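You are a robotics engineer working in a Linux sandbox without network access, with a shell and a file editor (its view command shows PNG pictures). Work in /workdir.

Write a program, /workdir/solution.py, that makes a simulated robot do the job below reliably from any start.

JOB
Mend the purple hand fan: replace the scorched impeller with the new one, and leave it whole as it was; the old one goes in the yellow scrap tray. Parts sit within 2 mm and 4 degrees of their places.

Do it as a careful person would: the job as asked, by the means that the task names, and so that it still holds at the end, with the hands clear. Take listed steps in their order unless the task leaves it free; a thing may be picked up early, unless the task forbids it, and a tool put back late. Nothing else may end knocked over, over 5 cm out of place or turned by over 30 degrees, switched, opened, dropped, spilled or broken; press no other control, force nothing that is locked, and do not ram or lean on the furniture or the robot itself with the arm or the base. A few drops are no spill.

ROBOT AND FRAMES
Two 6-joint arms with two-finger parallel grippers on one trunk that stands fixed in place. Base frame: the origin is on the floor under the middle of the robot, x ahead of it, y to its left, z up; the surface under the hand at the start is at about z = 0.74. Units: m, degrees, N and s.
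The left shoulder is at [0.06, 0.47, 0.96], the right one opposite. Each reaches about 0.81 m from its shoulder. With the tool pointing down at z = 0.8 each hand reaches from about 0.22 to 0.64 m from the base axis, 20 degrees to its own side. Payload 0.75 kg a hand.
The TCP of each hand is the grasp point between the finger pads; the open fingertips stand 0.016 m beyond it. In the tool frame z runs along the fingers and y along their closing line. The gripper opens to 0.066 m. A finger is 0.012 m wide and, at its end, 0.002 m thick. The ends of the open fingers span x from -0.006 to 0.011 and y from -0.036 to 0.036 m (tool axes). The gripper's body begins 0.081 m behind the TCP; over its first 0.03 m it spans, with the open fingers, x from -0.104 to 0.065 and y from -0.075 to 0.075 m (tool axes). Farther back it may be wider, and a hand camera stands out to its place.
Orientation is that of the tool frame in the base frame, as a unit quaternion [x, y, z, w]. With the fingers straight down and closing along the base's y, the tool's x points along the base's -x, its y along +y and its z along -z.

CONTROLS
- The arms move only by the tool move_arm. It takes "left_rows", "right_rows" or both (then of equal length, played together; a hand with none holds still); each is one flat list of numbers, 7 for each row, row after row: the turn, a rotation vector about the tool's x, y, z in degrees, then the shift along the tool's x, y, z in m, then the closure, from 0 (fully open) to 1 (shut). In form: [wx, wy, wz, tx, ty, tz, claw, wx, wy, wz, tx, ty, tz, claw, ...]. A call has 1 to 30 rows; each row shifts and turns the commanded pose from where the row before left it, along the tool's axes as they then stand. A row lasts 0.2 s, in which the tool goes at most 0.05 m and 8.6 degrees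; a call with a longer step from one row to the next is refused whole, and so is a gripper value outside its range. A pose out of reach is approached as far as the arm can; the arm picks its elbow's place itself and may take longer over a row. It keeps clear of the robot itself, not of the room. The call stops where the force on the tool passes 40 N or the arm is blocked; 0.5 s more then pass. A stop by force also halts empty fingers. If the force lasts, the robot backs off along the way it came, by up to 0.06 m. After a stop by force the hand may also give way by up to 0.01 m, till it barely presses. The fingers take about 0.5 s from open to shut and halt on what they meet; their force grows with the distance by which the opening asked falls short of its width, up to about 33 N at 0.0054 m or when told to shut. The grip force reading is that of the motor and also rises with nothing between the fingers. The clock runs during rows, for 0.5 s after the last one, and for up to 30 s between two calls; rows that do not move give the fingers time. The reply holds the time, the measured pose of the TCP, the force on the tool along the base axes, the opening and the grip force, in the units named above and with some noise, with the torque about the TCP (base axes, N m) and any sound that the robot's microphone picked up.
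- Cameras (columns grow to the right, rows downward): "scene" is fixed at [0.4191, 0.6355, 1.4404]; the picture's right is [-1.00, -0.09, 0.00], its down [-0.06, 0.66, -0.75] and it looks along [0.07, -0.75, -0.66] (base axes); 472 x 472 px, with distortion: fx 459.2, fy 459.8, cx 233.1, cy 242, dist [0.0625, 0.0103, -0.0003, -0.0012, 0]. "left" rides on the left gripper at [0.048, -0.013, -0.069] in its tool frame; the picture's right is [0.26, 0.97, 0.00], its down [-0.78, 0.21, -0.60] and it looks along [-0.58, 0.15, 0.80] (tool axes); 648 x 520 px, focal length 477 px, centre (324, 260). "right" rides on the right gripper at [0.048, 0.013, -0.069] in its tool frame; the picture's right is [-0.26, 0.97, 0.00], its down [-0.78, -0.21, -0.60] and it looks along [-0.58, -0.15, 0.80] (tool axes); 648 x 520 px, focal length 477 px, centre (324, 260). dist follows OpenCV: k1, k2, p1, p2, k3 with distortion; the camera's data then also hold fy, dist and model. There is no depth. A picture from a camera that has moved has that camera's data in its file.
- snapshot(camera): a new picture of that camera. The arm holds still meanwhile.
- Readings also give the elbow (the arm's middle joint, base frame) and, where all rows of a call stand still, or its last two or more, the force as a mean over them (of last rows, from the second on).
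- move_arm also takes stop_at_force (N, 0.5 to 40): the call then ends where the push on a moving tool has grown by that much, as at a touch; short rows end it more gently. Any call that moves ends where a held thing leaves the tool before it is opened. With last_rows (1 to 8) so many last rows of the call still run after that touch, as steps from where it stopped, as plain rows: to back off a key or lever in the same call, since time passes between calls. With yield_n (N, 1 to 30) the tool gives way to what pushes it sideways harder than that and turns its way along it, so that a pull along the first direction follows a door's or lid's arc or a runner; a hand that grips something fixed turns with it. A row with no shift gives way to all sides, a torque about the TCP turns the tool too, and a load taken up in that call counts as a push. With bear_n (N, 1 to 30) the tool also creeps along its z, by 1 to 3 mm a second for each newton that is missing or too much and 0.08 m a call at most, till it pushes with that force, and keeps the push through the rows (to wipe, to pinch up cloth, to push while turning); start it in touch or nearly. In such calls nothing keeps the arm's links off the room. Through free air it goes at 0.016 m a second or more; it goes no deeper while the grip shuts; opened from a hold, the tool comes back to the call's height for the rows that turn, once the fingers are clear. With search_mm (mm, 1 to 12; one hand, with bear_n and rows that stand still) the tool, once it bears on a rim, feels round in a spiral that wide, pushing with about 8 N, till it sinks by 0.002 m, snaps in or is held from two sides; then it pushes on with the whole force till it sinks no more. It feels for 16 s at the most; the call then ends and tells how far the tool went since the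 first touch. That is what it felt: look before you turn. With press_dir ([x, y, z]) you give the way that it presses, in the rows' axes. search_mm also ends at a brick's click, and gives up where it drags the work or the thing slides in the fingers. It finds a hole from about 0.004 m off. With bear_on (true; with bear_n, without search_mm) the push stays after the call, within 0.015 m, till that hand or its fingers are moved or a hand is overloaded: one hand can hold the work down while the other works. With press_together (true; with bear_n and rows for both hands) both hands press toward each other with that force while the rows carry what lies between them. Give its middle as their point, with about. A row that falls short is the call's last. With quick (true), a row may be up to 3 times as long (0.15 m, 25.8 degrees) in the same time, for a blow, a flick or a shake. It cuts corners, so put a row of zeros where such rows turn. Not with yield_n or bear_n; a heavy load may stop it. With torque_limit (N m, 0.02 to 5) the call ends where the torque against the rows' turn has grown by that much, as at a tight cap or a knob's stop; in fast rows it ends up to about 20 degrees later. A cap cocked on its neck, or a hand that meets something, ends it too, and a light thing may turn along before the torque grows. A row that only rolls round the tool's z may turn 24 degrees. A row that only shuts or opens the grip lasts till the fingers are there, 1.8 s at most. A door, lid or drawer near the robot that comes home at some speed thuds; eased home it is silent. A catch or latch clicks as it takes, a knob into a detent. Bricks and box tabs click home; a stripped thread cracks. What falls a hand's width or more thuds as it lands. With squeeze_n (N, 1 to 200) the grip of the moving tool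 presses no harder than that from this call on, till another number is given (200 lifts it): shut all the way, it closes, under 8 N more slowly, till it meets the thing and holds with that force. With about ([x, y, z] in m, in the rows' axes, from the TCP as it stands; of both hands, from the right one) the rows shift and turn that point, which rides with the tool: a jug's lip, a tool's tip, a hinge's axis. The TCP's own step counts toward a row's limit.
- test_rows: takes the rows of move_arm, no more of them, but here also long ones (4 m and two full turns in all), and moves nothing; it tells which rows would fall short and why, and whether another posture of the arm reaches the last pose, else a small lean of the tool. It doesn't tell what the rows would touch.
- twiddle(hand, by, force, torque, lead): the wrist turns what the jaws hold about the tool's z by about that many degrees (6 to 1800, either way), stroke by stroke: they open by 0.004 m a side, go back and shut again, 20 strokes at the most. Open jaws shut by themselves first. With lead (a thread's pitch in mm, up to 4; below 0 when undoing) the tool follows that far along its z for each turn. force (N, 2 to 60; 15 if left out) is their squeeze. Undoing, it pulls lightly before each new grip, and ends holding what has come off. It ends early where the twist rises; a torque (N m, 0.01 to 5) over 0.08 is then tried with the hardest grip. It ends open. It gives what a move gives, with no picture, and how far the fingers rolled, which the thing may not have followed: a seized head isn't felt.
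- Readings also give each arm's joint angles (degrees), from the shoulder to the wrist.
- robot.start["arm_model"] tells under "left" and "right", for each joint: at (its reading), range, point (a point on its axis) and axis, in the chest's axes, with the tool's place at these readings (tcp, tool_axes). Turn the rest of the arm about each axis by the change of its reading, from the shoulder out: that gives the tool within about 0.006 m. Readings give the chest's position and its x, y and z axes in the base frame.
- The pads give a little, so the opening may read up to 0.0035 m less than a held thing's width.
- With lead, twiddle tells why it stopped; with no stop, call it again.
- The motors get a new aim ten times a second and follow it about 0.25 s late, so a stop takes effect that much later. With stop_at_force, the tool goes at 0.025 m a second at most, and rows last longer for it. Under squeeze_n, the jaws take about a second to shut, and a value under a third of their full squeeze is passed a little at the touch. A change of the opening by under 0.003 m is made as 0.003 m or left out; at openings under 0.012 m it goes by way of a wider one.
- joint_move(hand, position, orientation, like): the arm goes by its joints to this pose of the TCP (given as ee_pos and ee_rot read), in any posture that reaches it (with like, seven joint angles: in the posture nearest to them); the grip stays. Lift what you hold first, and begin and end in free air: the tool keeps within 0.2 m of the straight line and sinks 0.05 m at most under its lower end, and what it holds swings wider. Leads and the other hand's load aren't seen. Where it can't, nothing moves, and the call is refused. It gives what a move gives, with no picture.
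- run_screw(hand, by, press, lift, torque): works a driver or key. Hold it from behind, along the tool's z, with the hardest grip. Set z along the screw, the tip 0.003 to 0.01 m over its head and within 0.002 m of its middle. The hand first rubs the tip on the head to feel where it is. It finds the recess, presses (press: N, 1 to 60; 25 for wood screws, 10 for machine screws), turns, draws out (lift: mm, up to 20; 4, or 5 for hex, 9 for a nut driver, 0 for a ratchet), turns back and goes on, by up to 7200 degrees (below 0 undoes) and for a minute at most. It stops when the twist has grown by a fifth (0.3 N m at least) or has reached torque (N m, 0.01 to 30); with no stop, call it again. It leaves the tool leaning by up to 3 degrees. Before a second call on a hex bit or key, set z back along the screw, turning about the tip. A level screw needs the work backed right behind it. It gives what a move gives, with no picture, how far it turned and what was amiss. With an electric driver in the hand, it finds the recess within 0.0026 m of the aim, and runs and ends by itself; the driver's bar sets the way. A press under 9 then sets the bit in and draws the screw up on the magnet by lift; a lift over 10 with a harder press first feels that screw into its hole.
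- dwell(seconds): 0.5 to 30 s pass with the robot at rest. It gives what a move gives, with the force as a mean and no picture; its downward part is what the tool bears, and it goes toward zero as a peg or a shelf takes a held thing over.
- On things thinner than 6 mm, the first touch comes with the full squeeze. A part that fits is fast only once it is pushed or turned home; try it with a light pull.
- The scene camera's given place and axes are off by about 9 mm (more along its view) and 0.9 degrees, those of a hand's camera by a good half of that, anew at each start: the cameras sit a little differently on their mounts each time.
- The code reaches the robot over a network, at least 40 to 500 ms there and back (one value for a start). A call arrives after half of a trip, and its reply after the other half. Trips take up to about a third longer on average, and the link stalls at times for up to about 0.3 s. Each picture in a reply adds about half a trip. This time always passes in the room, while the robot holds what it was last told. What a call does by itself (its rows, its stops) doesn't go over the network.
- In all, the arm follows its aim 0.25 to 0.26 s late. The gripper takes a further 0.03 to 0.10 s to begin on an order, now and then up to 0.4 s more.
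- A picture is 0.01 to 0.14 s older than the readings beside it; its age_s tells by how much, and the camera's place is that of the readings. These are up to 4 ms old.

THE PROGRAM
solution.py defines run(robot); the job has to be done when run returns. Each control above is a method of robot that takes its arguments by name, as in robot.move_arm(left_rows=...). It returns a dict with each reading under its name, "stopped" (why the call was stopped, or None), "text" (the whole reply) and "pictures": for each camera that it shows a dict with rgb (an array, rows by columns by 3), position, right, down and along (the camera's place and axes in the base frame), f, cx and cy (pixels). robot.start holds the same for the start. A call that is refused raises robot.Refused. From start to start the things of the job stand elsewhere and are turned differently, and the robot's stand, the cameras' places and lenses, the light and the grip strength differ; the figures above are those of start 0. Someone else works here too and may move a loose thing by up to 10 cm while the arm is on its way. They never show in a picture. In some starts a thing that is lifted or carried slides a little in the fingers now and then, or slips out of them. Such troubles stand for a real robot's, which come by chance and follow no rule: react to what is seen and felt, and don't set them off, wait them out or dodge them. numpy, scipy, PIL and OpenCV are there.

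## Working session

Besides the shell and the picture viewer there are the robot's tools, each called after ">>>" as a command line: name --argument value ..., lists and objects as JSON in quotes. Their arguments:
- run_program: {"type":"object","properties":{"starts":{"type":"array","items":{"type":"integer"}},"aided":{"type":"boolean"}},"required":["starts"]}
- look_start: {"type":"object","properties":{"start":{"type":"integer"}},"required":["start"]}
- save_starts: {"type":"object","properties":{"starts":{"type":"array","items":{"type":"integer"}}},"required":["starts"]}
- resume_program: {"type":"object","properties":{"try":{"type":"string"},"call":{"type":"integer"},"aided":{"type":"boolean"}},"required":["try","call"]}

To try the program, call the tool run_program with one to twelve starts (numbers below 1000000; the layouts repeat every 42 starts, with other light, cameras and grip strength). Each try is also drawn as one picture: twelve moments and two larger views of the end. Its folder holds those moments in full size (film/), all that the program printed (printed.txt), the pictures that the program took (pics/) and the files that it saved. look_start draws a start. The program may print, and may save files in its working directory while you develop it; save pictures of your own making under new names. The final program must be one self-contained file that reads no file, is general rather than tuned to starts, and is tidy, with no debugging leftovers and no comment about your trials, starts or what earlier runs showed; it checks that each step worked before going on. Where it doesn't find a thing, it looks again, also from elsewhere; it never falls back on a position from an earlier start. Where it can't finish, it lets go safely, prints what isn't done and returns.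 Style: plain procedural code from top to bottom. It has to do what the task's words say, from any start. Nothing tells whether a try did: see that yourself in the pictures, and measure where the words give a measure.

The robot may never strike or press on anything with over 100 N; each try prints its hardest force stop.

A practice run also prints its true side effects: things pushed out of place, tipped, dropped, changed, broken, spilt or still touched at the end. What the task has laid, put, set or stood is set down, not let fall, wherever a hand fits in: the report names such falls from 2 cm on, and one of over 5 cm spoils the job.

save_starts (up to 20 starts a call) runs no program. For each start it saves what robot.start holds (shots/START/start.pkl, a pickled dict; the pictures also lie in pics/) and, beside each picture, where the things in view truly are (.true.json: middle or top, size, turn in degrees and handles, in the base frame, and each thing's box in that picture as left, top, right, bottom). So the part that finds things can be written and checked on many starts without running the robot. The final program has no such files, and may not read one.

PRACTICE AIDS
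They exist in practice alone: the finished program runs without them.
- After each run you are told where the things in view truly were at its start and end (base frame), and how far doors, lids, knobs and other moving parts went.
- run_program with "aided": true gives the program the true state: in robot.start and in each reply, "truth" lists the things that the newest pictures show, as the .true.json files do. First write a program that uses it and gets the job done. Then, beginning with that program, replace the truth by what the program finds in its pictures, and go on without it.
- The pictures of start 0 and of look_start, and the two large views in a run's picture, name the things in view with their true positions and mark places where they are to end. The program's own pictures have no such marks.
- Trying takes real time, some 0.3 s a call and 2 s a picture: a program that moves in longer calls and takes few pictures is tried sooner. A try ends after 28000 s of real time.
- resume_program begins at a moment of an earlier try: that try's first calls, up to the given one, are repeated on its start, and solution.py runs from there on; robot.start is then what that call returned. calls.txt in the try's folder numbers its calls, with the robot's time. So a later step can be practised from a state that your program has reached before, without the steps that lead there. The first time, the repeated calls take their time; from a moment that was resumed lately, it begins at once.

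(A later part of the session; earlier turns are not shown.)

```bash
cd /workdir; ls runs/027_start96; wc -l runs/027_start96/notes.txt; tail -150 runs/027_start96/notes.txt | cut -c1-220
```

```text
calls.txt
film
film.png
log.pkl
moves.pkl
notes.txt
pics
printed.txt
s001.png
s002.png
s003.png
s004.png
s005.png
s006.png
s007.png
s008.png
s009.png
s010.png
s011.png
s012.png
s013.png
s014.png
s015.png
s016.png
s017.png
s018.png
s019.png
s020.png
s021.png
s022.png
s023.png
s024.png
s025.png
s026.png
s027.png
s028.png
s029.png
s030.png
s031.png
s032.png
s033.png
s034.png
s035.png
s036.png
s037.png
s038.png
s039.png
s040.png
s041.png
s042.png
s043.png
s044.png
s045.png
s046.png
s047.png
s048.png
s049.png
s050.png
solution.py
states.pkl
411 runs/027_start96/notes.txt
      # s32 c172
      = sight_fan True bias [-0.2 -1.4 -0.1  0.1 -1.5 -0.4] body [-0.1 -0.4 -0.4] off [ -0.1   0.    0.1  -0.2  -0.3 -19.2] [100  89  92] [16, 59, 80]
      > l c173 t253 tip [407.6  95.5  68.8] F [-5.9  4.1  1.8]  w50.2   
      # s33 c174
      = sight_fan True bias [ 0.  -0.6 -0.8  0.3 -1.4 -0.4] body [ 0.  -0.5 -0.2] off [ -0.    0.    0.1  -0.3  -0.3 -19.2] [100  94  92] [17, 74, 76]
      * lower left  
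        > l c175 t255 tip [407.5  97.2  55.3] F [ 0.5 -0.9  2.6]  w50.2   
        > l c176 t257 tip [406.4  95.9  48.6] F [ 1.4 -2.7  2.6]  w50.2   
        > l c177 t258 tip [407.7  97.2  47.4] F [ 1.2 -1.6  1.2]  w50.2   
      = lower None
      > l c178 t260 tip [406.6  97.7  46.6] F [-0.1  0.6  3.8]  w32.6 {'squeeze_n': 28}  
    > l c179 t261 tip [406.5  98.1  46.2] F [ 1.8 -2.9  0.6]  w32.6   
    * let_go left
      > l c180 t262 tip [406.3  98.5  46.5] F [-4.6  4.4 -0.2]  w32.6   
      > l c181 t264 tip [406.3  98.7  46.5] F [0.5 0.1 0.6]  w49.6   
      > l c182 t266 tip [406.7  98.8  74.9] F [ 0.7 -0.1 -3.5]  w49.6   
    > l c183 t267 tip [409.1  96.   78. ] F [ 4.2 -3.2 -2.7]  w49.6   
    # s34 c184 new(405 95 44 y153 t0)
    = sight_fan True bias [-0.3 -1.6 -0.   0.1 -1.4 -0.5] body [-0.4 -0.3 -0. ] off [-0.1  0.1  0.3 -0.1 -0.7 -0.9] [100  92  87] [13, 46, 66]
    = sits_well True
* put_on  duct
  * fetch  duct
    * locate  duct
      > l c185 t270 tip [274.4 222.2  75.5] F [ 2.4 -3.  -2.5]  w49.6   
      > l c186 t271 tip [272.5 222.7  53.4] F [-0.3  0.4  1.9]  w49.6   
      # s35 c187
      = match_thing s35 duct [330.8 187.2   0.3] y-2.0 t0.4 0.87
    * pick_up  duct left -0.785 0.262
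      * grasp  duct left -0.785 0.262
        > l c188 t272 tip [272.4 222.8  53.2] F [0.  0.3 1.7]  w61.6   
        > l c189 t274 tip [331.3 189.8  46.3] F [-3.8  2.6  1.5]  w61.6   
        # s36 c190
        = match_thing s36 duct [330.7 187.7   0.1] y-2.0 t0.5 0.86
        > l c191 t275 tip [332.4 187.   36.4] F [-2.4  1.6  1.6]  w61.6   
        # s37 c192
        = match_thing s37 duct [330.9 187.8  -0.1] y-2.0 t0.5 0.88
        > l c193 t277 tip [331.4 188.   35.4] F [-2.1  2.4  1.1]  w61.6   
        * lower left  
          > l c194 t278 tip [331.3 187.9  22.3] F [1.6 0.2 1.9]  w61.6   
          > l c195 t280 tip [330.5 186.3  16.1] F [ 0.6 -1.6  2.2]  w61.6   
          > l c196 t282 tip [328.4 189.1   8.3] F [-1.4  1.8  1.3]  w61.6   
        = lower None
        > l c197 t284 tip [330.8 189.9   8.8] F [-1.4  0.6 -0.5]  w61.6   
        > l c198 t284 tip [332.  188.2  10.4] F [ 0.8 -0.1 -3.8]  w61.6   
        > l c199 t286 tip [333.8 186.6  11.5] F [ 2.7 -1.2 -0.3]  w46.7 {'squeeze_n': 20}  
      > l c200 t288 tip [331.9 186.1  31.7] F [-0.2  0.1 -3.6]  w46.7   
      # s38 c201 duct(328 187 20 y-2 t0)
      = sight_held True in hand [ 9.7  0.  25.8]; world [329.4 188.8  20.4] y-2.1 t0.1
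  * insert  duct
    > l c202 t290 tip [333.3 184.9  81.4] F [-0.1  0.2 -4.3]  w46.7   
    > l c203 t292 tip [408.9  95.2  79.9] F [-4.8  5.   1.2]  w46.7   
    # s39 c204 duct(405 96 68 y1 t0)
    = sight_held True in hand [ 9.8  0.  25.8]; world [406.3  98.   68.7] y-0.1 t0.1
    = sight_fan True bias [-0.2 -1.6 -0.4  0.3 -1.5 -0.6] body [-0.4 -0.2 -0. ] off [ 0.   0.   0.   0.   0.  -0.9] [90 81  0] [9, 17, 0]
    > l c205 t294 tip [407.2  94.9  72.8] F [-4.5  4.9  1.1]  w46.7   
    # s40 c206 duct(403 96 61 y0 t1)
    = sight_held True in hand [ 9.7  0.  25.8]; world [404.5  97.6  61.6] y-0.3 t0.8
    = sight_fan True bias [ 0.  -1.4 -0.3  0.2 -1.4 -0.5] body [-0.5 -0.2  0. ] off [ 0.   0.   0.   0.   0.  -0.9] [100  70   0] [11, 16, 0]
    > l c207 t296 tip [409.7  92.6  57.4] F [-0.2 -0.6  1.9]  w46.7   
    > l c208 t297 tip [408.   94.4  55.2] F [ 4.4 -5.4 -2.5]  w46.7   
    > l c209 t298 tip [409.5  95.8  56.9] F [ 3.9 -2.9 -2.4]  w46.7   
    > l c210 t300 tip [409.4  95.2  58. ] F [ 4.7 -3.5 -2.8]  w46.7   
    * lower left  
      > l c211 t301 tip [408.5  94.4  51.7] F [-0.5  0.8  3.1]  w46.7   
      > l c212 t302 tip [408.5  94.2  51.6] F [-0.9 -0.2  0.4]  w46.7   
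      > l c213 t304 tip [410.   94.9  51.1] F [-0.1  0.   1.5]  w46.7   
      > l c214 t305 tip [410.7  94.7  50. ] F [0.  1.7 7.9]  w46.7   
    = lower -0.3
  * let_go left
    > l c215 t306 tip [410.8  94.5  50. ] F [-2.   0.7  4. ]  w46.7   
    > l c216 t308 tip [410.8  94.6  50. ] F [0.  0.4 0.5]  w61.8   
    > l c217 t310 tip [410.6  94.5  84.4] F [ 0.   0.4 -3.1]  w61.8   
  > l c218 t312 tip [407.6  95.9  92.4] F [ 2.5 -3.9 -2.3]  w61.8   
  # s41 c219 duct(406 95 39 y0 t0) new(406 95 44 y153 t0) fan(406 38 6 y0 t0)
  = sight_fan True bias [-0.9 -1.5  0.1  0.2 -1.6 -0.3] body [-0.1 -0.  -0. ] off [ 0.4 -0.1  0.1  0.4 -0.1 -0. ] [100  86  82] [10, 24, 65]
  = sits_well True
* put_on  cup
  * fetch  cup
    * locate  cup
      > l c220 t313 tip [445.3 183.4  76.2] F [ 1.2 -0.8  2.1]  w61.8   
      > l c221 t315 tip [445.4 185.3  52.8] F [0.7 0.1 2.4]  w61.8   
      # s42 c222
      = match_thing s42 cup [510.2 160.8   0.1] y10.1 t0.4 0.97
    * pick_up  cup left -0.785 0.262
      * grasp  cup left -0.785 0.262
        > l c223 t316 tip [445.4 185.1  51.7] F [ 1.5 -0.7  1.3]  w65.8   
        > l c224 t318 tip [513.1 162.6  48. ] F [-6.   3.4  1.3]  w65.8   
        # s43 c225
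        = match_thing s43 cup [509.8 161.5  -0.3] y10.0 t0.1 0.94
        > l c226 t319 tip [513.2 162.3  35.5] F [ 1.5 -1.7  3.3]  w65.8   
        # s44 c227
        = match_thing s44 cup [510.2 161.3  -0.2] y10.0 t0.2 0.95
        > l c228 t321 tip [508.2 163.1  31.2] F [ 7.  -4.8 -2.4]  w65.8   
        # s45 c229
        = match_thing s45 cup [509.9 161.6  -0.2] y10.0 t0.3 0.95
        > l c230 t322 tip [508.2 160.8  37.2] F [ 1.7 -0.7 -2.7]  w65.8   
        # s46 c231
        = match_thing s46 cup [510.  161.6  -0.3] y10.0 t0.2 0.94
        > l c232 t324 tip [509.1 159.9  38.5] F [-3.3  1.2 -1.6]  w65.8   
        > l c233 t325 tip [511.2 159.9  38.9] F [-5.9  3.5  1.5]  w65.8   
        > l c234 t326 tip [512.4 160.3  38.9] F [-1.2 -1.   0.7]  w65.8   
        > l c235 t327 tip [512.7 161.4  38.6] F [ 3.  -1.3  0.5]  w65.8   
        > l c236 t328 tip [509.5 163.   35.2] F [ 5.2 -3.2 -1.2]  w65.8   
        * lower left  
          > l c237 t330 tip [508.7 163.3  19.8] F [-4.8  3.7  2.4]  w65.8   
          > l c238 t332 tip [509.1 161.9  12.7] F [-1.1  1.   2.1]  w65.8   
          > l c239 t334 tip [508.5 162.2   3.3] F [-1.8  1.3  1. ]  w65.8   
        = lower None
        > l c240 t335 tip [510.3 161.6   3.7] F [ 6.8 -3.2 -3. ]  w65.8   
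        > l c241 t336 tip [508.8 161.4   5.9] F [ 6.8 -5.2 -3.4]  w65.8   
        > l c242 t337 tip [507.5 161.4   5.9] F [ 2.9 -1.9  0.4]  w59.2 {'squeeze_n': 28}  
      > l c243 t339 tip [506.4 162.7  22.8] F [ 4.1 -1.4 -3.4]  w59.2   
      # s47 c244 cup(507 161 17 y10 t1)
      = sight_held True in hand [ 3.6  0.1 22.1]; world [507.4 162.2  16.8] y9.8 t0.2
  * insert  cup
    > l c245 t341 tip [505.3 163.   81.8] F [-0.6 -0.5 -3.3]  w59.2   
    > l c246 t343 tip [406.3  99.8  82.2] F [ 3.9 -4.  -2.7]  w59.2   
    # s48 c247 cup(406 97 76 y0 t1)
    = sight_held True in hand [ 3.6  0.1 22.1]; world [407.1  99.1  76.1] y-0.6 t0.5
    = sight_fan True bias [-0.8 -1.  -0.1  0.2 -1.8 -0.3] body [ 0.1 -0.1 -0.2] off [ 0.1 -0.1  0.   0.   0.  -0. ] [100  71  50] [12, 10, 1]
    > l c248 t345 tip [406.   99.   74.4] F [-1.4  0.5  2.3]  w59.2   
    # s49 c249 cup(406 96 68 y0 t1)
    = sight_held True in hand [ 3.6  0.1 22.1]; world [406.8  98.3  68.4] y-0.3 t0.1
    = sight_fan True bias [-0.6 -1.  -0.7  0.  -1.8 -0.5] body [ 0.   0.  -0.2] off [ 0.1 -0.1  0.   0.   0.1 -0. ] [100  78  67] [13, 14, 2]
    > l c250 t348 tip [404.6 100.   52.9] F [0.2 0.6 2.3]  w59.2   
    > l c251 t349 tip [404.9  99.6  50.9] F [-3.5  4.8  1.4]  w59.2   
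    > l c252 t350 tip [405.9  98.   54.2] F [ 4.2 -2.5 -3.2]  w59.2   
    * lower left  
      > l c253 t352 tip [407.6  96.5  51.7] F [-0.6  0.6  1.4]  w59.2   
      > l c254 t353 tip [404.7  97.7  48.9] F [-2.7  4.3  2.2]  w59.2   
      > l c255 t354 tip [405.6  97.3  48.8] F [-3.1  1.   4. ]  w59.2   
      > l c256 t356 tip [406.5  97.   48.8] F [-2.7  1.7  8.4]  w59.2   
    = lower 0.8
  * press_home left
    > l c257 t357 tip [406.6  97.1  48.5] F [-0.7 -1.6 13.5]  w59.2   
    > l c258 t359 tip [406.5  97.2  48.4] F [-3.9  3.3 14.3]  w59.2   
    > l c259 t360 tip [406.5  97.3  48.4] F [-0.3 -0.6 16.8]  w59.2   
    > l c260 t362 tip [406.1  97.6  48.1] F [-2.   0.3 16.5]  w59.2   
    > l c261 t363 tip [405.8  97.5  47.2] F [-0.9 -0.8 20.4]  w59.2   ['heard: snap']
    > l c262 t366 tip [406.1  97.4  47.3] F [-2.1  0.7  8. ]  w59.2   
  * let_go left
    > l c263 t367 tip [406.   97.5  47.4] F [-5.1  4.3  1.8]  w59.2   
    > l c264 t369 tip [406.1  97.5  47.4] F [1.  0.8 0.5]  w65.9   
    > l c265 t372 tip [407.4  96.9  83.6] F [ 0.7 -0.9 -3.4]  w65.9   
  > l c266 t373 tip [407.9  97.1  93. ] F [ 4.1 -3.4 -2.4]  w65.9   
  # s50 c267 cup(405 95 42 y0 t0) duct(406 95 39 y3 t0) new(405 95 44 y153 t0)
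  = sight_fan True bias [-0.7 -1.2 -0.6  0.1 -1.7 -0.4] body [-0.  -0.  -0.1] off [ 0.  -0.1 -0.4  0.3 -0.2 -0.2] [90 89 92] [9, 16, 99]
  = sits_well True
* withdraw  cup
  > l c268 t376 tip [276.3 357.8 243.8] F [ 4.1 -2.7  1.3]  w65.9   
```

```bash
cd /workdir; cat src/d_shapes.py src/e_look.py; cat x_dev.py
```

```text
# ---------------------------------------------------------------- shapes
# A shape gives the edge samples that show from an eye in the thing's own axes (mm, from the middle of its foot).
# Some edges depend on the thing's place: on the 'fan', on the 'table' or in the 'hand'.

def finger_corners(side, opening):
    """A finger's outline in the tool's axes: outer root, outer and inner near tip, far tip, far root."""
    corners = np.array([[14.15, 14.88, -14.09], [7.96, 2.24, 15.91], [7.96, -0.06, 15.91], [-1.8, -0.06, 15.95],
                        [-12.53, 2.9, -14.09]])
    corners[:, 1] = side * (corners[:, 1] + opening / MM / 2)
    return corners


def finger_shape(opening):
    found = []
    for side in (-1, 1):
        a, b, c, d, e = finger_corners(side, opening)
        for one, other, first, last, count in ((a, b, 0.1, 0.96, 16), (c, d, 0.2, 0.8, 6), (d, e, 0.04, 1.3, 20)):
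            ends = [one + share * (other - one) for share in (first, last)]
            found.append(line(*ends[::-side], LIGHT, count))
    return lambda eye: np.vstack(found)


def cup_shape(eye, place):
    side = -1 if place == 'hand' else 0
    found = [ring(27.07, 27.44, LIGHT, 36, -1, eye, side, -0.2), ring(7.13, 27, LIGHT, 16, 1, eye, -1),
             ring(30.51, 26.56, BLUE, 40, 1, eye, -1), ring(30.9, 16.28, PURPLE, 48, -1, eye, 1, 0.5),
             flanks(31, 1, 16, PURPLE, 5, eye)]
    for k in range(12):
        spin = turn(UP * k * 30 * DEG)
        for sense in (1, -1):
            if sense * (eye @ spin[:, 1]) < 2 and (place != 'hand' or eye @ spin[:, 0] < 20):
                points = np.array([[r, 0.71 * sense, 27] for r in (10, 12, 18, 25)]) @ spin.T
                found.append(edges(points, -sense * spin[:, 0], LIGHT))
    if place != 'fan':
        found.append(ring(30.87, 0.2, PURPLE, 48, 1, eye, 1, 0.5))
    return np.vstack(found)


def duct_shape(eye, place):
    flange = np.vstack([ring(25.67, 0, TEAL, 50, 1, eye, 1, 0.35), ring(25.88, 2.76, TEAL, 50, 1, eye, -1, -0.2)])
    return np.vstack([ring(22.27, 24.97, TEAL, 48, 1, eye, -1, 0.1), ring(17.17, 25.18, TEAL, 40, -1, eye, 1, 0.1),
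                      ring(17.66, 25.77, TEAL, 40, -1, eye, -1, 0.3), flanks(23.08, 12, 23, TEAL, 5, eye),
                      flange[~hidden_by(flange[:, :3], eye * MM, [(np.eye(4), 24.3, 3, 26)])]])


def blade_rims():
    """The rims of both faces of the seven blades, each from the hub's foot round the outer edge to its crown."""
    rise = np.r_[np.zeros(4), np.linspace(0, 1, 9), np.ones(4)]
    out = np.r_[np.linspace(0, 1, 5)[:-1], np.ones(9), np.linspace(1, 0, 5)[1:]]
    radius = (13 - 5.5 * rise) * (1 - out) + (18.79 - 2.51 * rise) * out
    angle = (24.3 - 54.7 * (1 - rise) - 4.5 * (1 - out)) * DEG
    angles = [angle + k * 2 * np.pi / 7 + face * 0.47 / radius for k in range(7) for face in (-1, 1)]
    return np.array([np.c_[radius * np.cos(a), radius * np.sin(a), 12.83 * rise] for a in angles])


BLADES = blade_rims()
HUB = np.vstack([ring(r, z, 0, 24)[:, :3] / MM for r, z in ((13, 0), (12.7, 4), (10.5, 9), (7.5, 12.5), (3, 14))])


def impeller_shape(eye, layer, sense):
    """The blade edges that lie on the silhouette, found by drawing it."""
    ahead = UP * 7 - eye
    across = np.cross(ahead, [0.01, 0.02, 1.0])
    axes = np.array([across, np.cross(ahead, across), ahead])
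    axes /= np.linalg.norm(axes, axis=1, keepdims=True)

    def drawn(points):
        return project({'f': 8 * length(ahead), 'centre': 200}, (points - eye) @ axes.T)

    canvas = np.zeros((400, 400), 'u1')
    cv2.fillConvexPoly(canvas, cv2.convexHull((drawn(HUB) * 16).astype('i4')), 1, 8, 4)
    rims = (drawn(BLADES) * 16).astype('i4')
    for polygon in [*rims, *np.concatenate([rims[::2], rims[1::2, ::-1]], 1)]:
        cv2.fillPoly(canvas, [polygon], 1, 8, 4)
    points = ((BLADES[:, 2:] + BLADES[:, 1:-1]) / 2).reshape(-1, 3)
    tangents = np.diff(BLADES[:, 1:], axis=1).reshape(-1, 3)
    along = drawn(points + 0.01 * tangents) - drawn(points)
    normals = np.c_[along[:, 1], -along[:, 0]] / (np.linalg.norm(along, axis=1, keepdims=True) + 1e-12)
    filled = {k: canvas[tuple(np.round(drawn(points) + k * normals).astype(int).clip(0, 399).T[::-1])] > 0
              for k in (-5, -2, 2, 5)}
    left = filled[2] & filled[5] & ~filled[-2] & ~filled[-5]
    right = filled[-2] & filled[-5] & ~filled[2] & ~filled[5]
    return edges(points, tangents * np.where(left, sense, -sense)[:, None], layer, left | right)


def new_impeller_shape(eye, place):
    return impeller_shape(eye, TEAL, 1)


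def old_impeller_shape(eye, place):
    return impeller_shape(eye, YELLOW, 1) if place == 'fan' else impeller_shape(eye, LIGHT, -1)


def block_outline(corners, eye, height, layer, sense, spacing):
    """A flat block's outline (corners anticlockwise): the foot of the sides facing the eye, the top of the rest."""
    found = []
    for a, b in zip(np.array(corners, float), np.roll(corners, -1, 0)):
        z = 0 if (eye[:2] - a) @ [b[1] - a[1], a[0] - b[0]] > 0 else height(a, b)
        found.append(line(*[[*a, z], [*b, z]][::sense], layer, int(length(b - a) / spacing) + 2))
    return np.vstack(found)


def fixture_shape(eye):
    half = [(11.9, -174), (11.9, -152), (40, -152), (40, 40), (11.9, 40), (11.9, 62.07)]
    corners = half + [(-x, y) for x, y in half[::-1]]
    plate = block_outline(corners, eye, lambda a, b: 3.2 if abs(a[0]) + abs(b[0]) < 30 else 5.27, LIGHT, -1, 6)
    return np.vstack([plate, ring(31.56, 14.13, PURPLE, 40, 1, eye, 1, 0.6)])


def body_shape(eye, top):
    """The fan's body with the named part as its uppermost. The origin lies on the table under the head's axis."""
    found = [flanks(31, 18, 38, PURPLE, 6, eye)]
    if top != 'cup':
        found += [ring(30.42, 41.27, PURPLE, 56, 1, eye, -1, 0), ring(28.55, 41.86, PURPLE, 56, -1, eye, 1, 0.1)]
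    if top not in ('cup', 'duct'):
        found += [ring(25.22, 38.48, LIGHT, 48, 1, eye, -1, -0.2), ring(19.32, 43.05, LIGHT, 36, -1, eye, 1)]
    for side in (1, -1):
        if not 12 < side * eye[0] <= 40:
            x, z = (18.02 * side, 23.41) if side * eye[0] > 40 else (18.1 * side, 47)
            found.append(line(*[[x, -138, z], [x, -48, z]][::side], PURPLE, 16))
    if eye[1] > -130:
        found.append(line([-13, -144, 47], [13, -144, 47], PURPLE, 5))
    return np.vstack(found)


def tray_shape(eye, place):
    return block_outline([(-55, -40), (55, -40), (55, 40), (-55, 40)], eye, lambda a, b: 25, YELLOW, 1, 3)


# ---------------------------------------------------------------- looking

POSE_STEP = np.array([MM] * 3 + [DEG] * 3)


def mask_fingers(view, camera):
    """Marks the pixels that the fingers cover."""
    for side in (-1, 1):
        a, b, c, d, e = finger_corners(side, view['opening'])
        corners = np.array([a + 0.6 * (a - b), b, c, d, e + 1.2 * (e - d), [-20, side * 75, -55], [25, side * 60, -40]])
        pixels = project(view, carry(inverse(camera), corners * MM)).clip(-3000, 3000)
        cv2.fillConvexPoly(view['free'], cv2.convexHull(pixels.astype('i4')), 0)
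    view['free'] = cv2.erode(view['free'], np.ones((9, 9), 'u1'))


def snapshot(arm):
    return arm['robot'].snapshot(camera=arm['hand'])['pictures'][arm['hand']]


def view_of(arm, picture, read):
    view = make_view(picture, arm['opening'])
    view.update(arm=arm, read=read)
    mask_fingers(view, arm['camera'])
    return view


def look(arm):
    return view_of(arm, snapshot(arm), arm['read'])


def camera_of(view):
    return nudged(view['read'], view['arm']['bias']) @ view['arm']['camera']


def on_level(view, pixels, height):
    """Where the rays of pixels meet a level plane so far above the table."""
    camera = camera_of(view)
    slants = (np.reshape(pixels, (-1, 2)) - view['centre']) / view['f']
    rays = np.c_[slants, np.ones(len(slants))] @ camera[:3, :3].T
    return camera[:3, 3] + rays * (TABLE + height - camera[2, 3]) / np.minimum(rays[:, 2:], -0.05)


def pixels_of(view, points):
    return project(view, carry(inverse(camera_of(view)), points))


def calibrate_camera(arm, pictures):
    """Finds where the camera sits on the hand from the outline of the open fingers."""
    view = make_view(dict(pictures[0], rgb=np.max([picture['rgb'] for picture in pictures], axis=0)))
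    shape, mount = finger_shape(OPEN), arm['camera']
    trials = []
    for depth in np.arange(-14, 14.1, 2) * MM:
        camera = mount @ frame([0, 0, depth])
        score, shift = best_shift(view, [(shape, inverse(camera), ())], 80)
        trials.append((score, camera @ frame([*(-shift * (0.095 - depth) / view['f']), 0])))
    fits = []
    for _, camera in sorted(trials, key=lambda trial: -trial[0])[:3]:
        fits.append(fit(lambda x: [(view, shape, inverse(nudged(mount, x)), ())], POSE_STEP * [12, 12, 12, 1, 1, 1],
                        difference(camera, mount), (12, 8, 6, 4, 3, 2, 2)))
    best = max(fits, key=lambda result: result['count'][0])
    if best['count'][0] < 55:
        return False
    arm['camera'] = nudged(mount, best['x'])
    return True


def swung(view, shift):
    """The turn of the camera that moves the picture by so many pixels."""
    return turn(np.array([shift[1], -shift[0], 0]) / view['f'])


GRID = np.dstack([*np.meshgrid(np.arange(0.15, 0.75, 0.005), np.arange(-0.5, 0.5, 0.005), indexing='ij'),
                  np.full((120, 200), TABLE)])


def table_colour(views):
    """The commonest colour in the middle of the work area."""
    colours = []
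    for view in views:
        pixels = pixels_of(view, GRID[25:75, 50:150])
        colours.append(sample(view['rgb'], pixels)[in_sight(view, pixels)])
    return np.median(np.vstack(colours), axis=0)


def coloured(view, colour):
    """The pixels of a named colour, judged against the colour of the table."""
    red, green, blue = np.moveaxis((cv2.GaussianBlur(view['rgb'], (0, 0), 1.5) + 2) / view['arm']['table'], 2, 0)
    masks = {'purple': (blue > 1.7 * green) & (red > 1.3 * green) & (blue > 0.3),
             'teal': (green > 1.7 * red) & (blue > 2.1 * red) & (blue > 0.3),
             'yellow': (blue < 0.55 * green) & (red < 1.45 * green) & (green > 0.45),
             'brown': (red > 1.13 * green) & (blue < green) & (blue > 0.45 * green) & (green < 0.62) & (green > 0.12),
             'grey': (red < 0.93 * green) & (red > 0.7 * green) & (blue > 1.08 * green) & (green > 0.5),
             'table': (abs(red / green - 1) < 0.1) & (abs(blue / green - 1) < 0.13) & (abs(green - 0.95) < 0.4)}
    return (masks[colour] & (view['free'] > 0)).astype('u1')


def patches(view, colour, height):
    """Patches of a colour that lie on the table: their points on a level plane and their area as seen (mm2)."""
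    mask = cv2.morphologyEx(coloured(view, colour), cv2.MORPH_CLOSE, np.ones((7, 7), 'u1'))
    table, eye = coloured(view, 'table') > 0, camera_of(view)[:3, 3]
    count, labels, stats, _ = cv2.connectedComponentsWithStats(mask)
    found = []
    for k in range(1, count):
        if stats[k, cv2.CC_STAT_AREA] < 150:
            continue
        points = on_level(view, np.argwhere(labels == k)[::3, ::-1], height)
        scale = view['f'] * MM / length(points.mean(0) - eye)
        gap = cv2.distanceTransform((labels != k).astype('u1'), cv2.DIST_L2, 3) / scale
        around = (gap > 4) & (gap < 40) & (view['free'] > 0)
        if around.any() and table[around].mean() > 0.2:
            found.append((points, stats[k, cv2.CC_STAT_AREA] / scale ** 2))
    return found


def bare_table(views):
    """For each cell of the grid, how far (mm) the table is seen to be bare all round it."""
    bare = np.zeros(GRID.shape[:2], 'u1')
    for view in views:
        pixels = pixels_of(view, GRID)
        mask = cv2.morphologyEx(coloured(view, 'table'), cv2.MORPH_CLOSE, np.ones((15, 15), 'u1'))
        bare |= (sample(mask, pixels) > 0) & in_sight(view, pixels)
    return cv2.distanceTransform(np.pad(bare, 1), cv2.DIST_L2, 5)[1:-1, 1:-1] * 5

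import pickle,time,traceback
np.set_printoptions(precision=1,suppress=True,linewidth=200)
LOG=[];NOTES=open('notes.txt','w');DEPTH=[0];SHOTS=[0];TRUTH={}
def note(*a): print('  '*DEPTH[0]+' '.join(str(x) for x in a),file=NOTES,flush=True)
def tilt_of(p): return np.arccos(np.clip(p[2,2],-1,1))
def short(p): return '%s y%.1f t%.1f'%((p[:3,3]-UP*TABLE)/MM,yaw_of(p)/DEG,tilt_of(p)/DEG)
_send=send
def send(arm,aims,**o):
    ok=_send(arm,aims,**o);r=arm['reply']
    extra=[l for l in r['text'].split('\n') if not any(l.startswith(k) for k in('left_','right_','left joints','right joints','clock','chest','stops so far'))]
    MOVES.append(dict(call=CALLS[0],hand=arm['hand'],aims=list(aims),aim=arm['aim'],read=arm['read'],joints=arm['joints'],force=arm['force'],torque=np.array(r[arm['hand']+'_wrist_torque']),o=o,text=r['text'],held=bool(arm['held']),bias=arm['bias']))
    note('>',arm['hand'][0],'c%d'%CALLS[0],'t%.0f'%r['clock'],'tip',(carry(true_pose(arm),[.0031,0,.016])-UP*TABLE)/MM,'F',arm['force'],'R%.0f'%r['right_force'][2] if arm['hand']=='left' and JOB['right']['pushing'] else '','w%.1f'%(arm['opening']/MM),{k:v for k,v in o.items() if k!='press_dir'} or '',r['stopped'] or '',extra or '')
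    return ok
CALLS=[0];STATES={};MOVES=[]
class Counted:
    def __init__(s,r): s.r=r;s.start=r.start;s.Refused=r.Refused
    def __getattr__(s,n):
        def call(**k): CALLS[0]+=1;return getattr(s.r,n)(**k)
        return call
def snapshot(arm):
    r=arm['robot'].snapshot(camera=arm['hand']);p=r['pictures'][arm['hand']];SHOTS[0]+=1
    T={t['name']:t for t in r.get('truth') or [] if 'centre' in t}
    ch=[]
    for n,k in(('rear cup','cup'),('air duct','duct'),('scorched impeller','old'),('new impeller','new'),('rejected hand fan','fan'),('yellow scrap tray','tray')):
        if n in T:
            t=T[n];s='%s(%d %d %d y%d t%d)'%(k,round(t['centre'][0]*1000),round(t['centre'][1]*1000),round(t['foot_top_z'][0]*1000-740),t['yaw']+90,t['tilt'])
            if TRUTH.get(k)!=s: ch.append(s);TRUTH[k]=s
    cv2.imwrite('s%03d.png'%SHOTS[0],p['rgb'][...,::-1])
    p['n']=SHOTS[0];LOG.append(dict(n=SHOTS[0],call=CALLS[0],pic={k:v for k,v in p.items() if k!='rgb'},hand=arm['hand'],arm={k:(dict(v) if k=='held' and v else v) for k,v in arm.items() if k not in('robot','reply','other')},job=pickle.loads(pickle.dumps({k:v for k,v in JOB.items() if k not in('left','right','bare','robot')})),truth=T,fits=[]))
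    note('# s%d'%SHOTS[0],'c%d'%CALLS[0],*ch);return p
JOB={}
_make_view=make_view
def make_view(p,*a):
    v=_make_view(p,*a);v['n']=p.get('n');return v
_fit=fit
def fit(scene,*a,**k):
    r=_fit(scene,*a,**k);out=[]
    for view,shape,pose,solids in scene(r['x']):
        t,u,n=outline(view,shape,pose,solids)
        if len(t): o,c=nearest_steps(view,t[:,6].astype(int),u,n,2);out.append(np.c_[u,(np.abs(o)<1)&(c>.2)])
    if out and view.get('n'): LOG[view['n']-1]['fits'].append((traceback.extract_stack()[-2].name+traceback.extract_stack()[-3].name,np.vstack(out).astype('f4')))
    return r
def wrap(name,say=None,enter=True):
    f=globals().get(name)
    if f is None: return
    def g(*a,**k):
        if enter: STATES[CALLS[0]]=pickle.dumps({k:({q:w for q,w in v.items() if q not in('robot','reply','other')} if k in('left','right') else v) for k,v in JOB.items() if k!='robot'})
        if enter: note('*',name,*[x if isinstance(x,str) else x['hand'] if isinstance(x,dict) and 'hand' in x else '%.3g'%x if isinstance(x,float) else '' for x in a]);DEPTH[0]+=1
        try: r=f(*a,**k)
        except Trouble as e:
            if not hasattr(e,'said'): note('!! Trouble',e);e.said=1
            raise
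        finally: DEPTH[0]-=enter
        if say: note('=',name,say(r,*a))
        return r
    globals()[name]=g
for n in('survey','search','locate','grasp','pick_up','set_down','hold_fan','pull_off','insert','press_home','press_top','let_go','fetch','scrap','put_on','take_off','recover','lay_in_tray','withdraw','turn_true'): wrap(n)
wrap('sits_well',lambda r,*a:r,False);wrap('seen_in_tray',lambda r,*a:r,False)
STEPS=[(globals().get(f.__name__,f),n,w) for f,n,w in STEPS]
_attempt=attempt
def attempt(job,*a):
    global JOB
    JOB=job;return _attempt(job,*a)
_run=run
def run(robot):
    try: _run(Counted(robot))
    finally: dump()
wrap('sight_fan',lambda r,job,v,*a:'%s bias %s body %s off %s %s %s'%(r['good'],r['bias']/POSE_STEP,np.r_[r['body'][:2,3]/MM,yaw_of(r['body'])/DEG],r['offset']/POSE_STEP,np.round(np.array(r['share'])*100).astype(int),r['count']),False)
wrap('match_thing',lambda r,v,n,*a:'s%s %s %s %.2f'%(v['n'],n,short(r[0]),r[1]),False)
wrap('sight_held',lambda r,v:'%s in hand %s; world %s'%(r,v['arm']['held']['pose'][:3,3]/MM,short(true_pose(v['arm'])@v['arm']['held']['pose'])),False)
wrap('anchor_fixture',lambda r,job:short(job['fixture']))
wrap('lower',lambda r,*a:r and round(r,1))
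def dump(): pickle.dump(STATES,open('states.pkl','wb'));pickle.dump(LOG,open('log.pkl','wb'));pickle.dump(MOVES,open('moves.pkl','wb'))

def restore(robot,blob,call):
    import base64,zlib
    JOB.update(pickle.loads(zlib.decompress(base64.b64decode(blob))));CALLS[0]=call
    JOB['robot']=robot
    for h in('left','right'): JOB[h].update(robot=robot,reply=robot.start)
    return JOB
```

```bash
cd /workdir; grep -n -A32 "lay_in_tray" runs/027_start92/notes.txt | cut -c1-200 | head -90; cat src/b_arm.py
```

```text
172:  * lay_in_tray  left 
173-    > l c116 t193 tip [485.5 -57.1  63.7] F [-6.1  8.3  2.1]  w34.9   
174-    > l c117 t194 tip [487.2 -56.6  45.5] F [-2.6  3.5  1.9]  w34.9   
175-    # s23 c118 old(482 -59 35 y8 t19)
176-    > l c119 t196 tip [482.6 -53.1  34.7] F [  6.7 -10.8  -3.6]  w34.9   
177-    > l c120 t197 tip [483.7 -52.1  42.6] F [  6.9 -10.   -3.5]  w34.9   
178-    * lower left  
179-      > l c121 t199 tip [481.6 -49.1  29.3] F [ 0.1 -1.   2.6]  w34.9   
180-      > l c122 t201 tip [481.2 -52.   21.1] F [-5.9  8.9  2.6]  w34.9   
181-      > l c123 t203 tip [481.8 -49.7  12.5] F [-1.1  2.5  2.4]  w34.9   
182-      > l c124 t205 tip [482.3 -52.1  14.1] F [ 4.6 -4.1 -2. ]  w34.9   
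183-      > l c125 t206 tip [481.7 -52.8  14. ] F [-2.8  1.5 -0.4]  w34.9   
184-      > l c126 t208 tip [483.2 -52.9  12.5] F [1.3 0.2 2.2]  w34.9   
185-      > l c127 t210 tip [482.2 -51.4   6.4] F [-2.3  2.5  5.1]  w34.9   
186-      > l c128 t211 tip [483.4 -53.2   6.3] F [-6.8  8.1  4. ]  w34.9   
187-      > l c129 t213 tip [484.5 -54.7   6.5] F [ 4.2 -6.1  0.8]  w34.9   
188-      > l c130 t215 tip [484.  -54.8   6.3] F [ 6.7 -8.5  1.5]  w34.9   
189-    = lower None
190-    !! Trouble the old impeller does not come to rest in the tray
191-* recover  old impeller
192-  > l c131 t219 tip [483.9 -57.   90.2] F [ 0.2  1.5 -3.5]  w34.9   
193-  > r c132 t220 tip [ 271.7 -362.7  246.7] F [ 1.7  0.3 -0.3]  w65.6   
194-* scrap  old impeller
195-  * locate  tray left
196-    > l c133 t223 tip [335.9  48.9 103.3] F [ 5.2 -7.7 -1.4]  w34.9   
197-    # s24 c134 old(335 45 85 y-11 t34) tray(468 -53 0 y0 t0)
198-    = match_thing s24 tray [474.5 -55.5  -2.3] y88.7 t0.5 0.96
199-  = sight_held True in hand [ 4.6  0.1 18.6]; world [335.   50.1 100.7] y-6.1 t33.8
200:  * lay_in_tray  left 
201-    > l c135 t226 tip [484.9 -54.9  68.8] F [-7.1  7.4  0.8]  w34.9   
202-    > l c136 t228 tip [485.2 -54.8  41.8] F [ 1.5 -0.4  2.3]  w34.9   
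203-    # s25 c137 old(481 -58 39 y-6 t1)
204-    > l c138 t229 tip [480.4 -50.8  29.4] F [ 6.8 -7.5 -3.5]  w34.9   
205-    > l c139 t230 tip [479.3 -52.9  32.2] F [ 4.3 -5.4 -3.6]  w34.9   
206-    > l c140 t232 tip [480.  -53.6  37.2] F [ 7.4 -8.7 -3.5]  w34.9   
207-    * lower left  
208-      > l c141 t234 tip [478.1 -48.9  17.9] F [-6.1  7.2  1.7]  w34.9   
209-      > l c142 t236 tip [481.2 -52.   16.7] F [-0.1 -1.   2.1]  w34.9   
210-      > l c143 t238 tip [479.6 -49.7   6.7] F [-4.6  4.7  4.3]  w34.9   
211-      > l c144 t239 tip [480.  -51.8   6.6] F [-6.5  6.7  2. ]  w34.9   
212-      > l c145 t241 tip [482.6 -52.8   6.5] F [-4.1  7.1  3.9]  w34.9   
213-      > l c146 t242 tip [482.9 -54.2   6.4] F [-1.6  3.7  6.2]  w34.9   
214-    = lower 1.7
215-    * let_go left 0.042
216-      > l c147 t243 tip [483.9 -55.5   7.1] F [-3.4  2.8  2.4]  w34.9   
217-      > l c148 t245 tip [485.5 -54.8   7.3] F [-0.8  1.1  1.5]  w41.9   
218-      > l c149 t247 tip [482.6 -54.6  29.3] F [ 6.6 -8.5 -3.2]  w41.9   
219-    > l c150 t250 tip [482.7 -54.5  29.4] F [ 1.8 -2.  -0.1]  w65.9   
220-  * locate  tray left
221-    > l c151 t251 tip [480.8 -52.5  54.3] F [ 2.  -3.2 -3.4]  w65.9   
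222-    > l c152 t253 tip [387.4  12.4  95.7] F [ 6.7 -8.2 -0.6]  w65.9   
223-    # s26 c153 old(481 -58 4 y-6 t0) tray(467 -53 0 y0 t0)
224-    = match_thing s26 tray [472.  -53.3  -2.3] y89.0 t0.8 0.95
225-  = seen_in_tray True
226-* put_on  new impeller
227-  * fetch  new impeller
228-    * locate  new impeller
229-      > l c154 t256 tip [409.6 200.4  70.8] F [ 5.3 -4.  -1.9]  w65.9   
230-      > l c155 t257 tip [409.2 201.4  56.6] F [ 1.7 -0.2  1.3]  w65.9   
231-      # s27 c156
232-      = match_thing s27 new impeller [466.8 181.9   1.5] y-8.7 t0.3 0.97


# ---------------------------------------------------------------- arms

JOINTS = [0, 1, 3, 4, 5, 6]                                             # the readings that belong to moving joints
OPEN = 0.066
LAG_RISING = np.array([0.25, 0.28, 0.42, 0.1, -0.1, 0.1]) * DEG         # how far friction keeps a joint from its aim
LAG_FALLING = np.array([-0.2, -1.15, -0.28, 0.0, -0.15, -0.1]) * DEG
LEAD_GAIN = np.array([2.5, 5.0, 2.0, 0.5, 0.0, 0.5])                    # how fast that lag swings over on a reversal
STIFFNESS = np.array([43.0, 265.0, 227.0, 20.0, 37.0, 10.0])            # N m / rad


def make_arm(robot, hand):
    """All that is kept about an arm: its joints' axes, its camera, its latest readings and what it holds."""
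    start = robot.start
    model = start['arm_model'][hand]
    chest = frame(start['chest position'], np.array(start['chest axes']).T)
    axes = np.array(model['axis'])[JOINTS] @ chest[:3, :3].T
    tool = Rotation.from_matrix(np.array(model['tool_axes']).T).as_matrix()
    side = 1 if hand == 'left' else -1
    lens = Rotation.from_matrix(np.array([[0.2562 * side, 0.9666, 0], [-0.7755, 0.2058 * side, -0.5967],
                                          [-0.5768, 0.1529 * side, 0.8024]]).T).as_matrix()
    arm = {'robot': robot, 'hand': hand, 'side': side, 'zero': np.array(model['at'])[JOINTS] * DEG,
           'range': np.array(model['range'])[JOINTS] * DEG, 'points': carry(chest, np.array(model['point'])[JOINTS]),
           'axes': axes / np.linalg.norm(axes, axis=1, keepdims=True), 'tool': chest @ frame(model['tcp'], tool),
           'claw': 0.0, 'bias': np.zeros(6), 'held': None, 'heard': '', 'pushing': 0.0,
           'camera': frame([0.0477, -0.0127 * side, -0.0694], lens)}
    take_readings(arm, start)
    arm['aim'] = arm['read']
    return arm


def forward(arm, joints):
    """The tool's pose at these joint angles, and how it changes with each of them."""
    chain, axes, points = np.eye(4), [], []
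    for axis, point, angle in zip(arm['axes'], arm['points'], joints - arm['zero']):
        axes.append(chain[:3, :3] @ axis)
        points.append(carry(chain, point))
        spin = turn(axis * angle)
        chain = chain @ frame(point - spin @ point, spin)
    pose = chain @ arm['tool']
    return pose, np.r_[np.cross(axes, pose[:3, 3] - points).T, np.transpose(axes)]


def joints_for(arm, goal, joints):
    """The joint angles near the given ones that reach the goal, or None."""
    for _ in range(25):
        pose, slopes = forward(arm, joints)
        miss = difference(goal, pose)
        if np.abs(miss).max() < 1e-6:
            return joints
        step = np.linalg.solve(slopes.T @ slopes + 1e-6 * np.eye(6), slopes.T @ miss)
        joints = joints + step * min(1.0, 0.4 / np.abs(step).max())
    return None


def ease_of(arm, poses):
    """How far (rad) shoulder, elbow and wrist stay from their ends or from being straight; below 0 if out of reach."""
    shoulder, elbow, wrist = arm['points'][[1, 2, 4]]
    upper, fore = length(elbow - shoulder), length(wrist - elbow)
    out = poses[:, :3] @ inverse(arm['tool']) @ np.r_[wrist, 1] - shoulder
    flat = np.hypot(out[:, 0], out[:, 1])
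    bend = np.arccos(np.clip(((out ** 2).sum(1) - upper ** 2 - fore ** 2) / (2 * upper * fore), -1, 1))
    rise = np.arctan2(out[:, 2], flat) + np.arctan2(fore * np.sin(bend), upper + fore * np.cos(bend))
    lowest = np.arcsin((elbow - shoulder)[2] / upper) + arm['zero'][1] - arm['range'][1, 1]
    outward, upward = (poses[:, :2, 2] * out[:, :2]).sum(1) / flat, poses[:, 2, 2]
    sine, cosine = np.sin(rise - bend), np.cos(rise - bend)
    hang = np.arccos(np.clip(outward * cosine + upward * sine, -1, 1)) * np.sign(outward * sine - upward * cosine)
    return np.min([rise - lowest, bend - 10 * DEG, hang - 10 * DEG, arm['range'][4, 1] - hang], axis=0)


def take_readings(arm, reply):
    hand = arm['hand']
    arm['read'] = frame(reply[hand + '_ee_pos'], Rotation.from_quat(reply[hand + '_ee_rot']).as_matrix())
    coarse = np.array(reply[hand + '_joint angles'])[JOINTS] * DEG
    fine = joints_for(arm, arm['read'], coarse)
    arm['joints'] = coarse if fine is None else fine
    arm['opening'], arm['force'], arm['reply'] = reply[hand + '_width'], np.array(reply[hand + '_force']), reply
    arm['heard'] += ' '.join(row for row in reply.get('text', '').splitlines() if row.startswith('heard'))


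def between(start, goal, stride=0.04, swing=6.5 * DEG):
    """Even steps from one pose to another, none longer than the stride or turning by more than the swing."""
    change = difference(goal, start)
    count = int(max(1, np.ceil(length(change[:3]) / stride), np.ceil(length(change[3:]) / swing)))
    return [nudged(start, change * (k + 1) / count) for k in range(count)]


def send(arm, aims, **options):
    """Commands a run of poses. Tells whether all were played; a stop sets both arms' aims to where they are."""
    rows, last = [], arm['aim']
    for aim in aims:
        for pose in between(last, aim, 0.049, 8.4 * DEG):
            step = inverse(last) @ pose
            rows.append([*(turn_vector(step[:3, :3]) / DEG), *step[:3, 3], arm['claw']])
            last = pose
    for first in range(0, len(rows), 30):
        flat = [float(value) for row in rows[first:first + 30] for value in row]
        reply = arm['robot'].move_arm(**{arm['hand'] + '_rows': flat}, **options)
        take_readings(arm, reply)
        if reply['stopped']:
            take_readings(arm['other'], reply)
            arm['other']['aim'] = arm['other']['read']
        if reply['stopped'] or 'out of reach' in reply['text']:
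            arm['aim'], arm['pushing'] = arm['read'], 0.0
            return False
    arm['aim'] = last
    return True


def follow(arm, poses):
    """Takes the tool through poses (as read), leading each joint by what its friction holds it back."""
    joints = arm['joints']
    aimed = joints_for(arm, arm['aim'], joints)
    lead = np.zeros(6) if aimed is None else aimed - joints
    low, high = np.minimum(LAG_FALLING, lead), np.maximum(LAG_RISING, lead)
    aims = []
    for pose in poses:
        wanted = joints_for(arm, pose, joints)
        if wanted is None:
            raise Trouble('a pose lies beyond the reach of the %s arm' % arm['hand'])
        step, joints = wanted - joints, wanted
        fade = np.minimum(np.abs(step) / (6 * DEG), 1)
        low, high = low + fade * (LAG_FALLING - low), high + fade * (LAG_RISING - high)
        lead = np.clip(lead + LEAD_GAIN * step, low, high)
        aims.append(forward(arm, joints + lead)[0])
    return send(arm, aims + aims[-1:])


def set_opening(arm, opening, **options):
    arm['claw'] = float(np.clip(1 - opening / OPEN, 0, 1))
    return send(arm, [arm['aim']] * 2, **options)


def push(arm, force):
    """Offsets the joints' aims so that the tool bears straight down with this force more than at the touch."""
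    change = (arm['pushing'] - force) * forward(arm, arm['joints'])[1][2] / STIFFNESS
    joints = joints_for(arm, arm['aim'], arm['joints'])
    if joints is None:
        raise Trouble('the %s arm is stretched too far to push' % arm['hand'])
    aim, arm['pushing'] = forward(arm, joints + change)[0], force
    return send(arm, between(arm['aim'], aim, 0.003) + [aim] * 2)
```

```bash
cd /workdir; cat t26.py; echo ------; cat t27.py; echo -----; cat src/a_geom.py; cat sm.py
```

```text
import glob,re,numpy as np
np.set_printoptions(precision=1,suppress=True,linewidth=200)
R={}
for d in sorted(glob.glob('/workdir/runs/0[12][0-9]_start*')):
    if int(d.split('/')[-1][:3])<18: continue
    L=open(d+'/notes.txt').read().split('\n');name=None
    for i,l in enumerate(L):
        if l.startswith('* put_on'): name=l.split()[2]
        if '= sits_well' in l:
            m=re.search(r'off \[([^\]]*)\] \[([^\]]*)\]',L[i-1]);o=np.array(m.group(1).split(),float);sh=np.array(m.group(2).split(),float)
            R.setdefault(name,[]).append((np.linalg.norm(o[:3]),np.linalg.norm(o[3:5]),abs(o[5]),sh[2],'True' in l,d[-11:]))
for n,r in R.items():
    a=np.array([x[:5] for x in r],float);print(n,len(a),'false',[(x[5],np.array(x[:4])) for x in r if not x[4]])
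    a=a[a[:,4]>0]
    for k,t in enumerate(('pos','tilt','yaw')): print('  ',t,np.sort(a[:,k])[::-1][:12],'median',np.median(a[:,k]).round(2))
    print('   share',np.sort(a[:,3])[:8])
------
import glob,re,numpy as np,collections
np.set_printoptions(precision=1,suppress=True,linewidth=200)
R=collections.defaultdict(list)
for d in sorted(glob.glob('/workdir/runs/0[12][0-9]_start*')):
    if int(d.split('/')[-1][:3])<18: continue
    L=open(d+'/notes.txt').read().split('\n');stack=[];hand='';tag=d[-11:]
    for i,l in enumerate(L):
        ind=(len(l)-len(l.lstrip()))//2;t=l.strip()
        if t.startswith('* '): stack=stack[:ind]+[t[2:]]
        if t.startswith('> '): hand=t[2]
        if t.startswith('= lower'):
            ctx=stack[ind-1].split();top=stack[0].split()
            v=t.split()[2];R[(ctx[0],hand,top[1] if len(top)>1 else '')].append((np.nan if v=='None' else float(v),tag))
        m=re.match(r"> (.) c\d+ t\d+ tip.* w([\d.]+) \{'squeeze_n': (\d+)",t)
        if m and stack[ind-1].startswith('grasp'): R[('width',hand,stack[ind-1].split()[1])].append((float(m.group(2)),tag))
        if 'snap' in t and t.startswith('>'):
            R[('snapF',hand,stack[0].split()[1])].append((float(re.search(r'F \[([^\]]*)',t).group(1).split()[2]),tag))
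        if 'pop' in t and t.startswith('>'):
            fs=[float(re.search(r'F \[([^\]]*)',x).group(1).split()[2]) for x in L[i-1:i+1] if ' F [' in x]
            R[('popF',hand,stack[0].split()[1])].append((min(fs),tag))
        if t.startswith('> r') and stack[ind-1].startswith('hold_fan') and not L[i+1].strip().startswith(('>','* lower')): R[('holdF','r','')].append((float(re.search(r'F \[([^\]]*)',t).group(1).split()[2]),tag))
for k in sorted(R):
    v=np.array([x[0] for x in R[k]]);n=np.isnan(v).sum();v=np.sort(v[~np.isnan(v)])
    print(k,len(v),'none',n,v[:4],'..',np.median(v).round(1) if len(v) else '','..',v[-4:])
-----
"""Mends the hand fan: cup, duct and scorched impeller come off; new impeller, duct and cup go on.

The right hand holds the fan down while the left pulls the tight parts off, and it fetches what the left cannot reach.
The readings of the soft arms are some millimetres and degrees off, so each grip and each insertion is aligned by
fitting the outlines of the parts to a picture from the hand's camera.

Poses are 4 x 4 matrices in the base frame, in m and rad; plain numbers for the sizes of things are in mm.
A tool's pose "as read" is what its arm reports; its "true" pose is that corrected by the arm's bias.
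"""
import cv2
import numpy as np
from scipy.spatial import cKDTree
from scipy.spatial.transform import Rotation

MM = 0.001
DEG = np.pi / 180
UP = np.array([0.0, 0.0, 1.0])
TABLE = 0.74


class Trouble(Exception):
    """A step that could not be done."""


# ---------------------------------------------------------------- poses

def turn(vector):
    return cv2.Rodrigues(np.asarray(vector, float))[0]


def turn_vector(matrix):
    return Rotation.from_matrix(matrix).as_rotvec()


def frame(place=(0, 0, 0), axes=None):
    pose = np.eye(4)
    pose[:3, 3] = place
    if axes is not None:
        pose[:3, :3] = axes
    return pose


def upright(place, yaw=0.0):
    return frame(place, turn(UP * yaw))


def inverse(pose):
    return frame(-pose[:3, :3].T @ pose[:3, 3], pose[:3, :3].T)


def carry(pose, points):
    return np.asarray(points, float) @ pose[:3, :3].T + pose[:3, 3]


def nudged(pose, change):
    """The pose shifted by change[:3] and turned about its own origin by change[3:], both in the outer axes."""
    moved = np.array(pose)
    moved[..., :3, :3] = turn(change[3:]) @ moved[..., :3, :3]
    moved[..., :3, 3] += change[:3]
    return moved


def raised(pose, height):
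    return frame(UP * height) @ pose


def difference(goal, pose):
    """The change by which the pose has to be nudged to reach the goal."""
    return np.r_[goal[:3, 3] - pose[:3, 3], turn_vector(goal[:3, :3] @ pose[:3, :3].T)]


def yaw_of(pose):
    return np.arctan2(pose[1, 0] - pose[0, 1], pose[0, 0] + pose[1, 1])


def wrapped(angle, period=2 * np.pi):
    return (angle + period / 2) % period - period / 2


def length(vector):
    return float(np.linalg.norm(vector))


def tool_pose(place, heading=0.0, lean=0.0, roll=0.0):
    """Fingers down, their closing line level, their tips leaning out towards the heading."""
    return frame(place, turn(UP * heading) @ turn([0, -lean, 0]) @ np.diag([-1.0, 1.0, -1.0]) @ turn(UP * roll))
#!/usr/bin/env python3
"""sm.py RUN: short summary of each try of a run"""
import sys,glob,re
for d in sorted(glob.glob('/workdir/runs/%s*'%sys.argv[1]),key=lambda d:int(d.split('start')[-1].split('_')[0])):
    try: L=open(d+'/notes.txt').read().split('\n')
    except Exception: continue
    out=[];c=''
    for i,l in enumerate(L):
        m=re.search(r' c(\d+)',l)
        if m: c=m.group(1)
        t=l.strip()
        if t.startswith('* ') and t.split()[1] in('search','pick_up','press_top','recover','lay_in_tray','insert'):
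            w=t.split();out.append({'pick_up':'pick:','lay_in_tray':'tray:','insert':'ins:'}.get(w[1],w[1]+':')+''.join(x[0] for x in w[2:] if x[0].isalpha()))
        if t.startswith('!!'): out.append('\n   [%d c%s %s]'%(i+1,c,t[11:]))
        if 'heard' in t: out.append('<'+re.findall(r"heard: ([^']*)",t)[0]+'>')
    print(d.split('/')[-1],' '.join(out))
```

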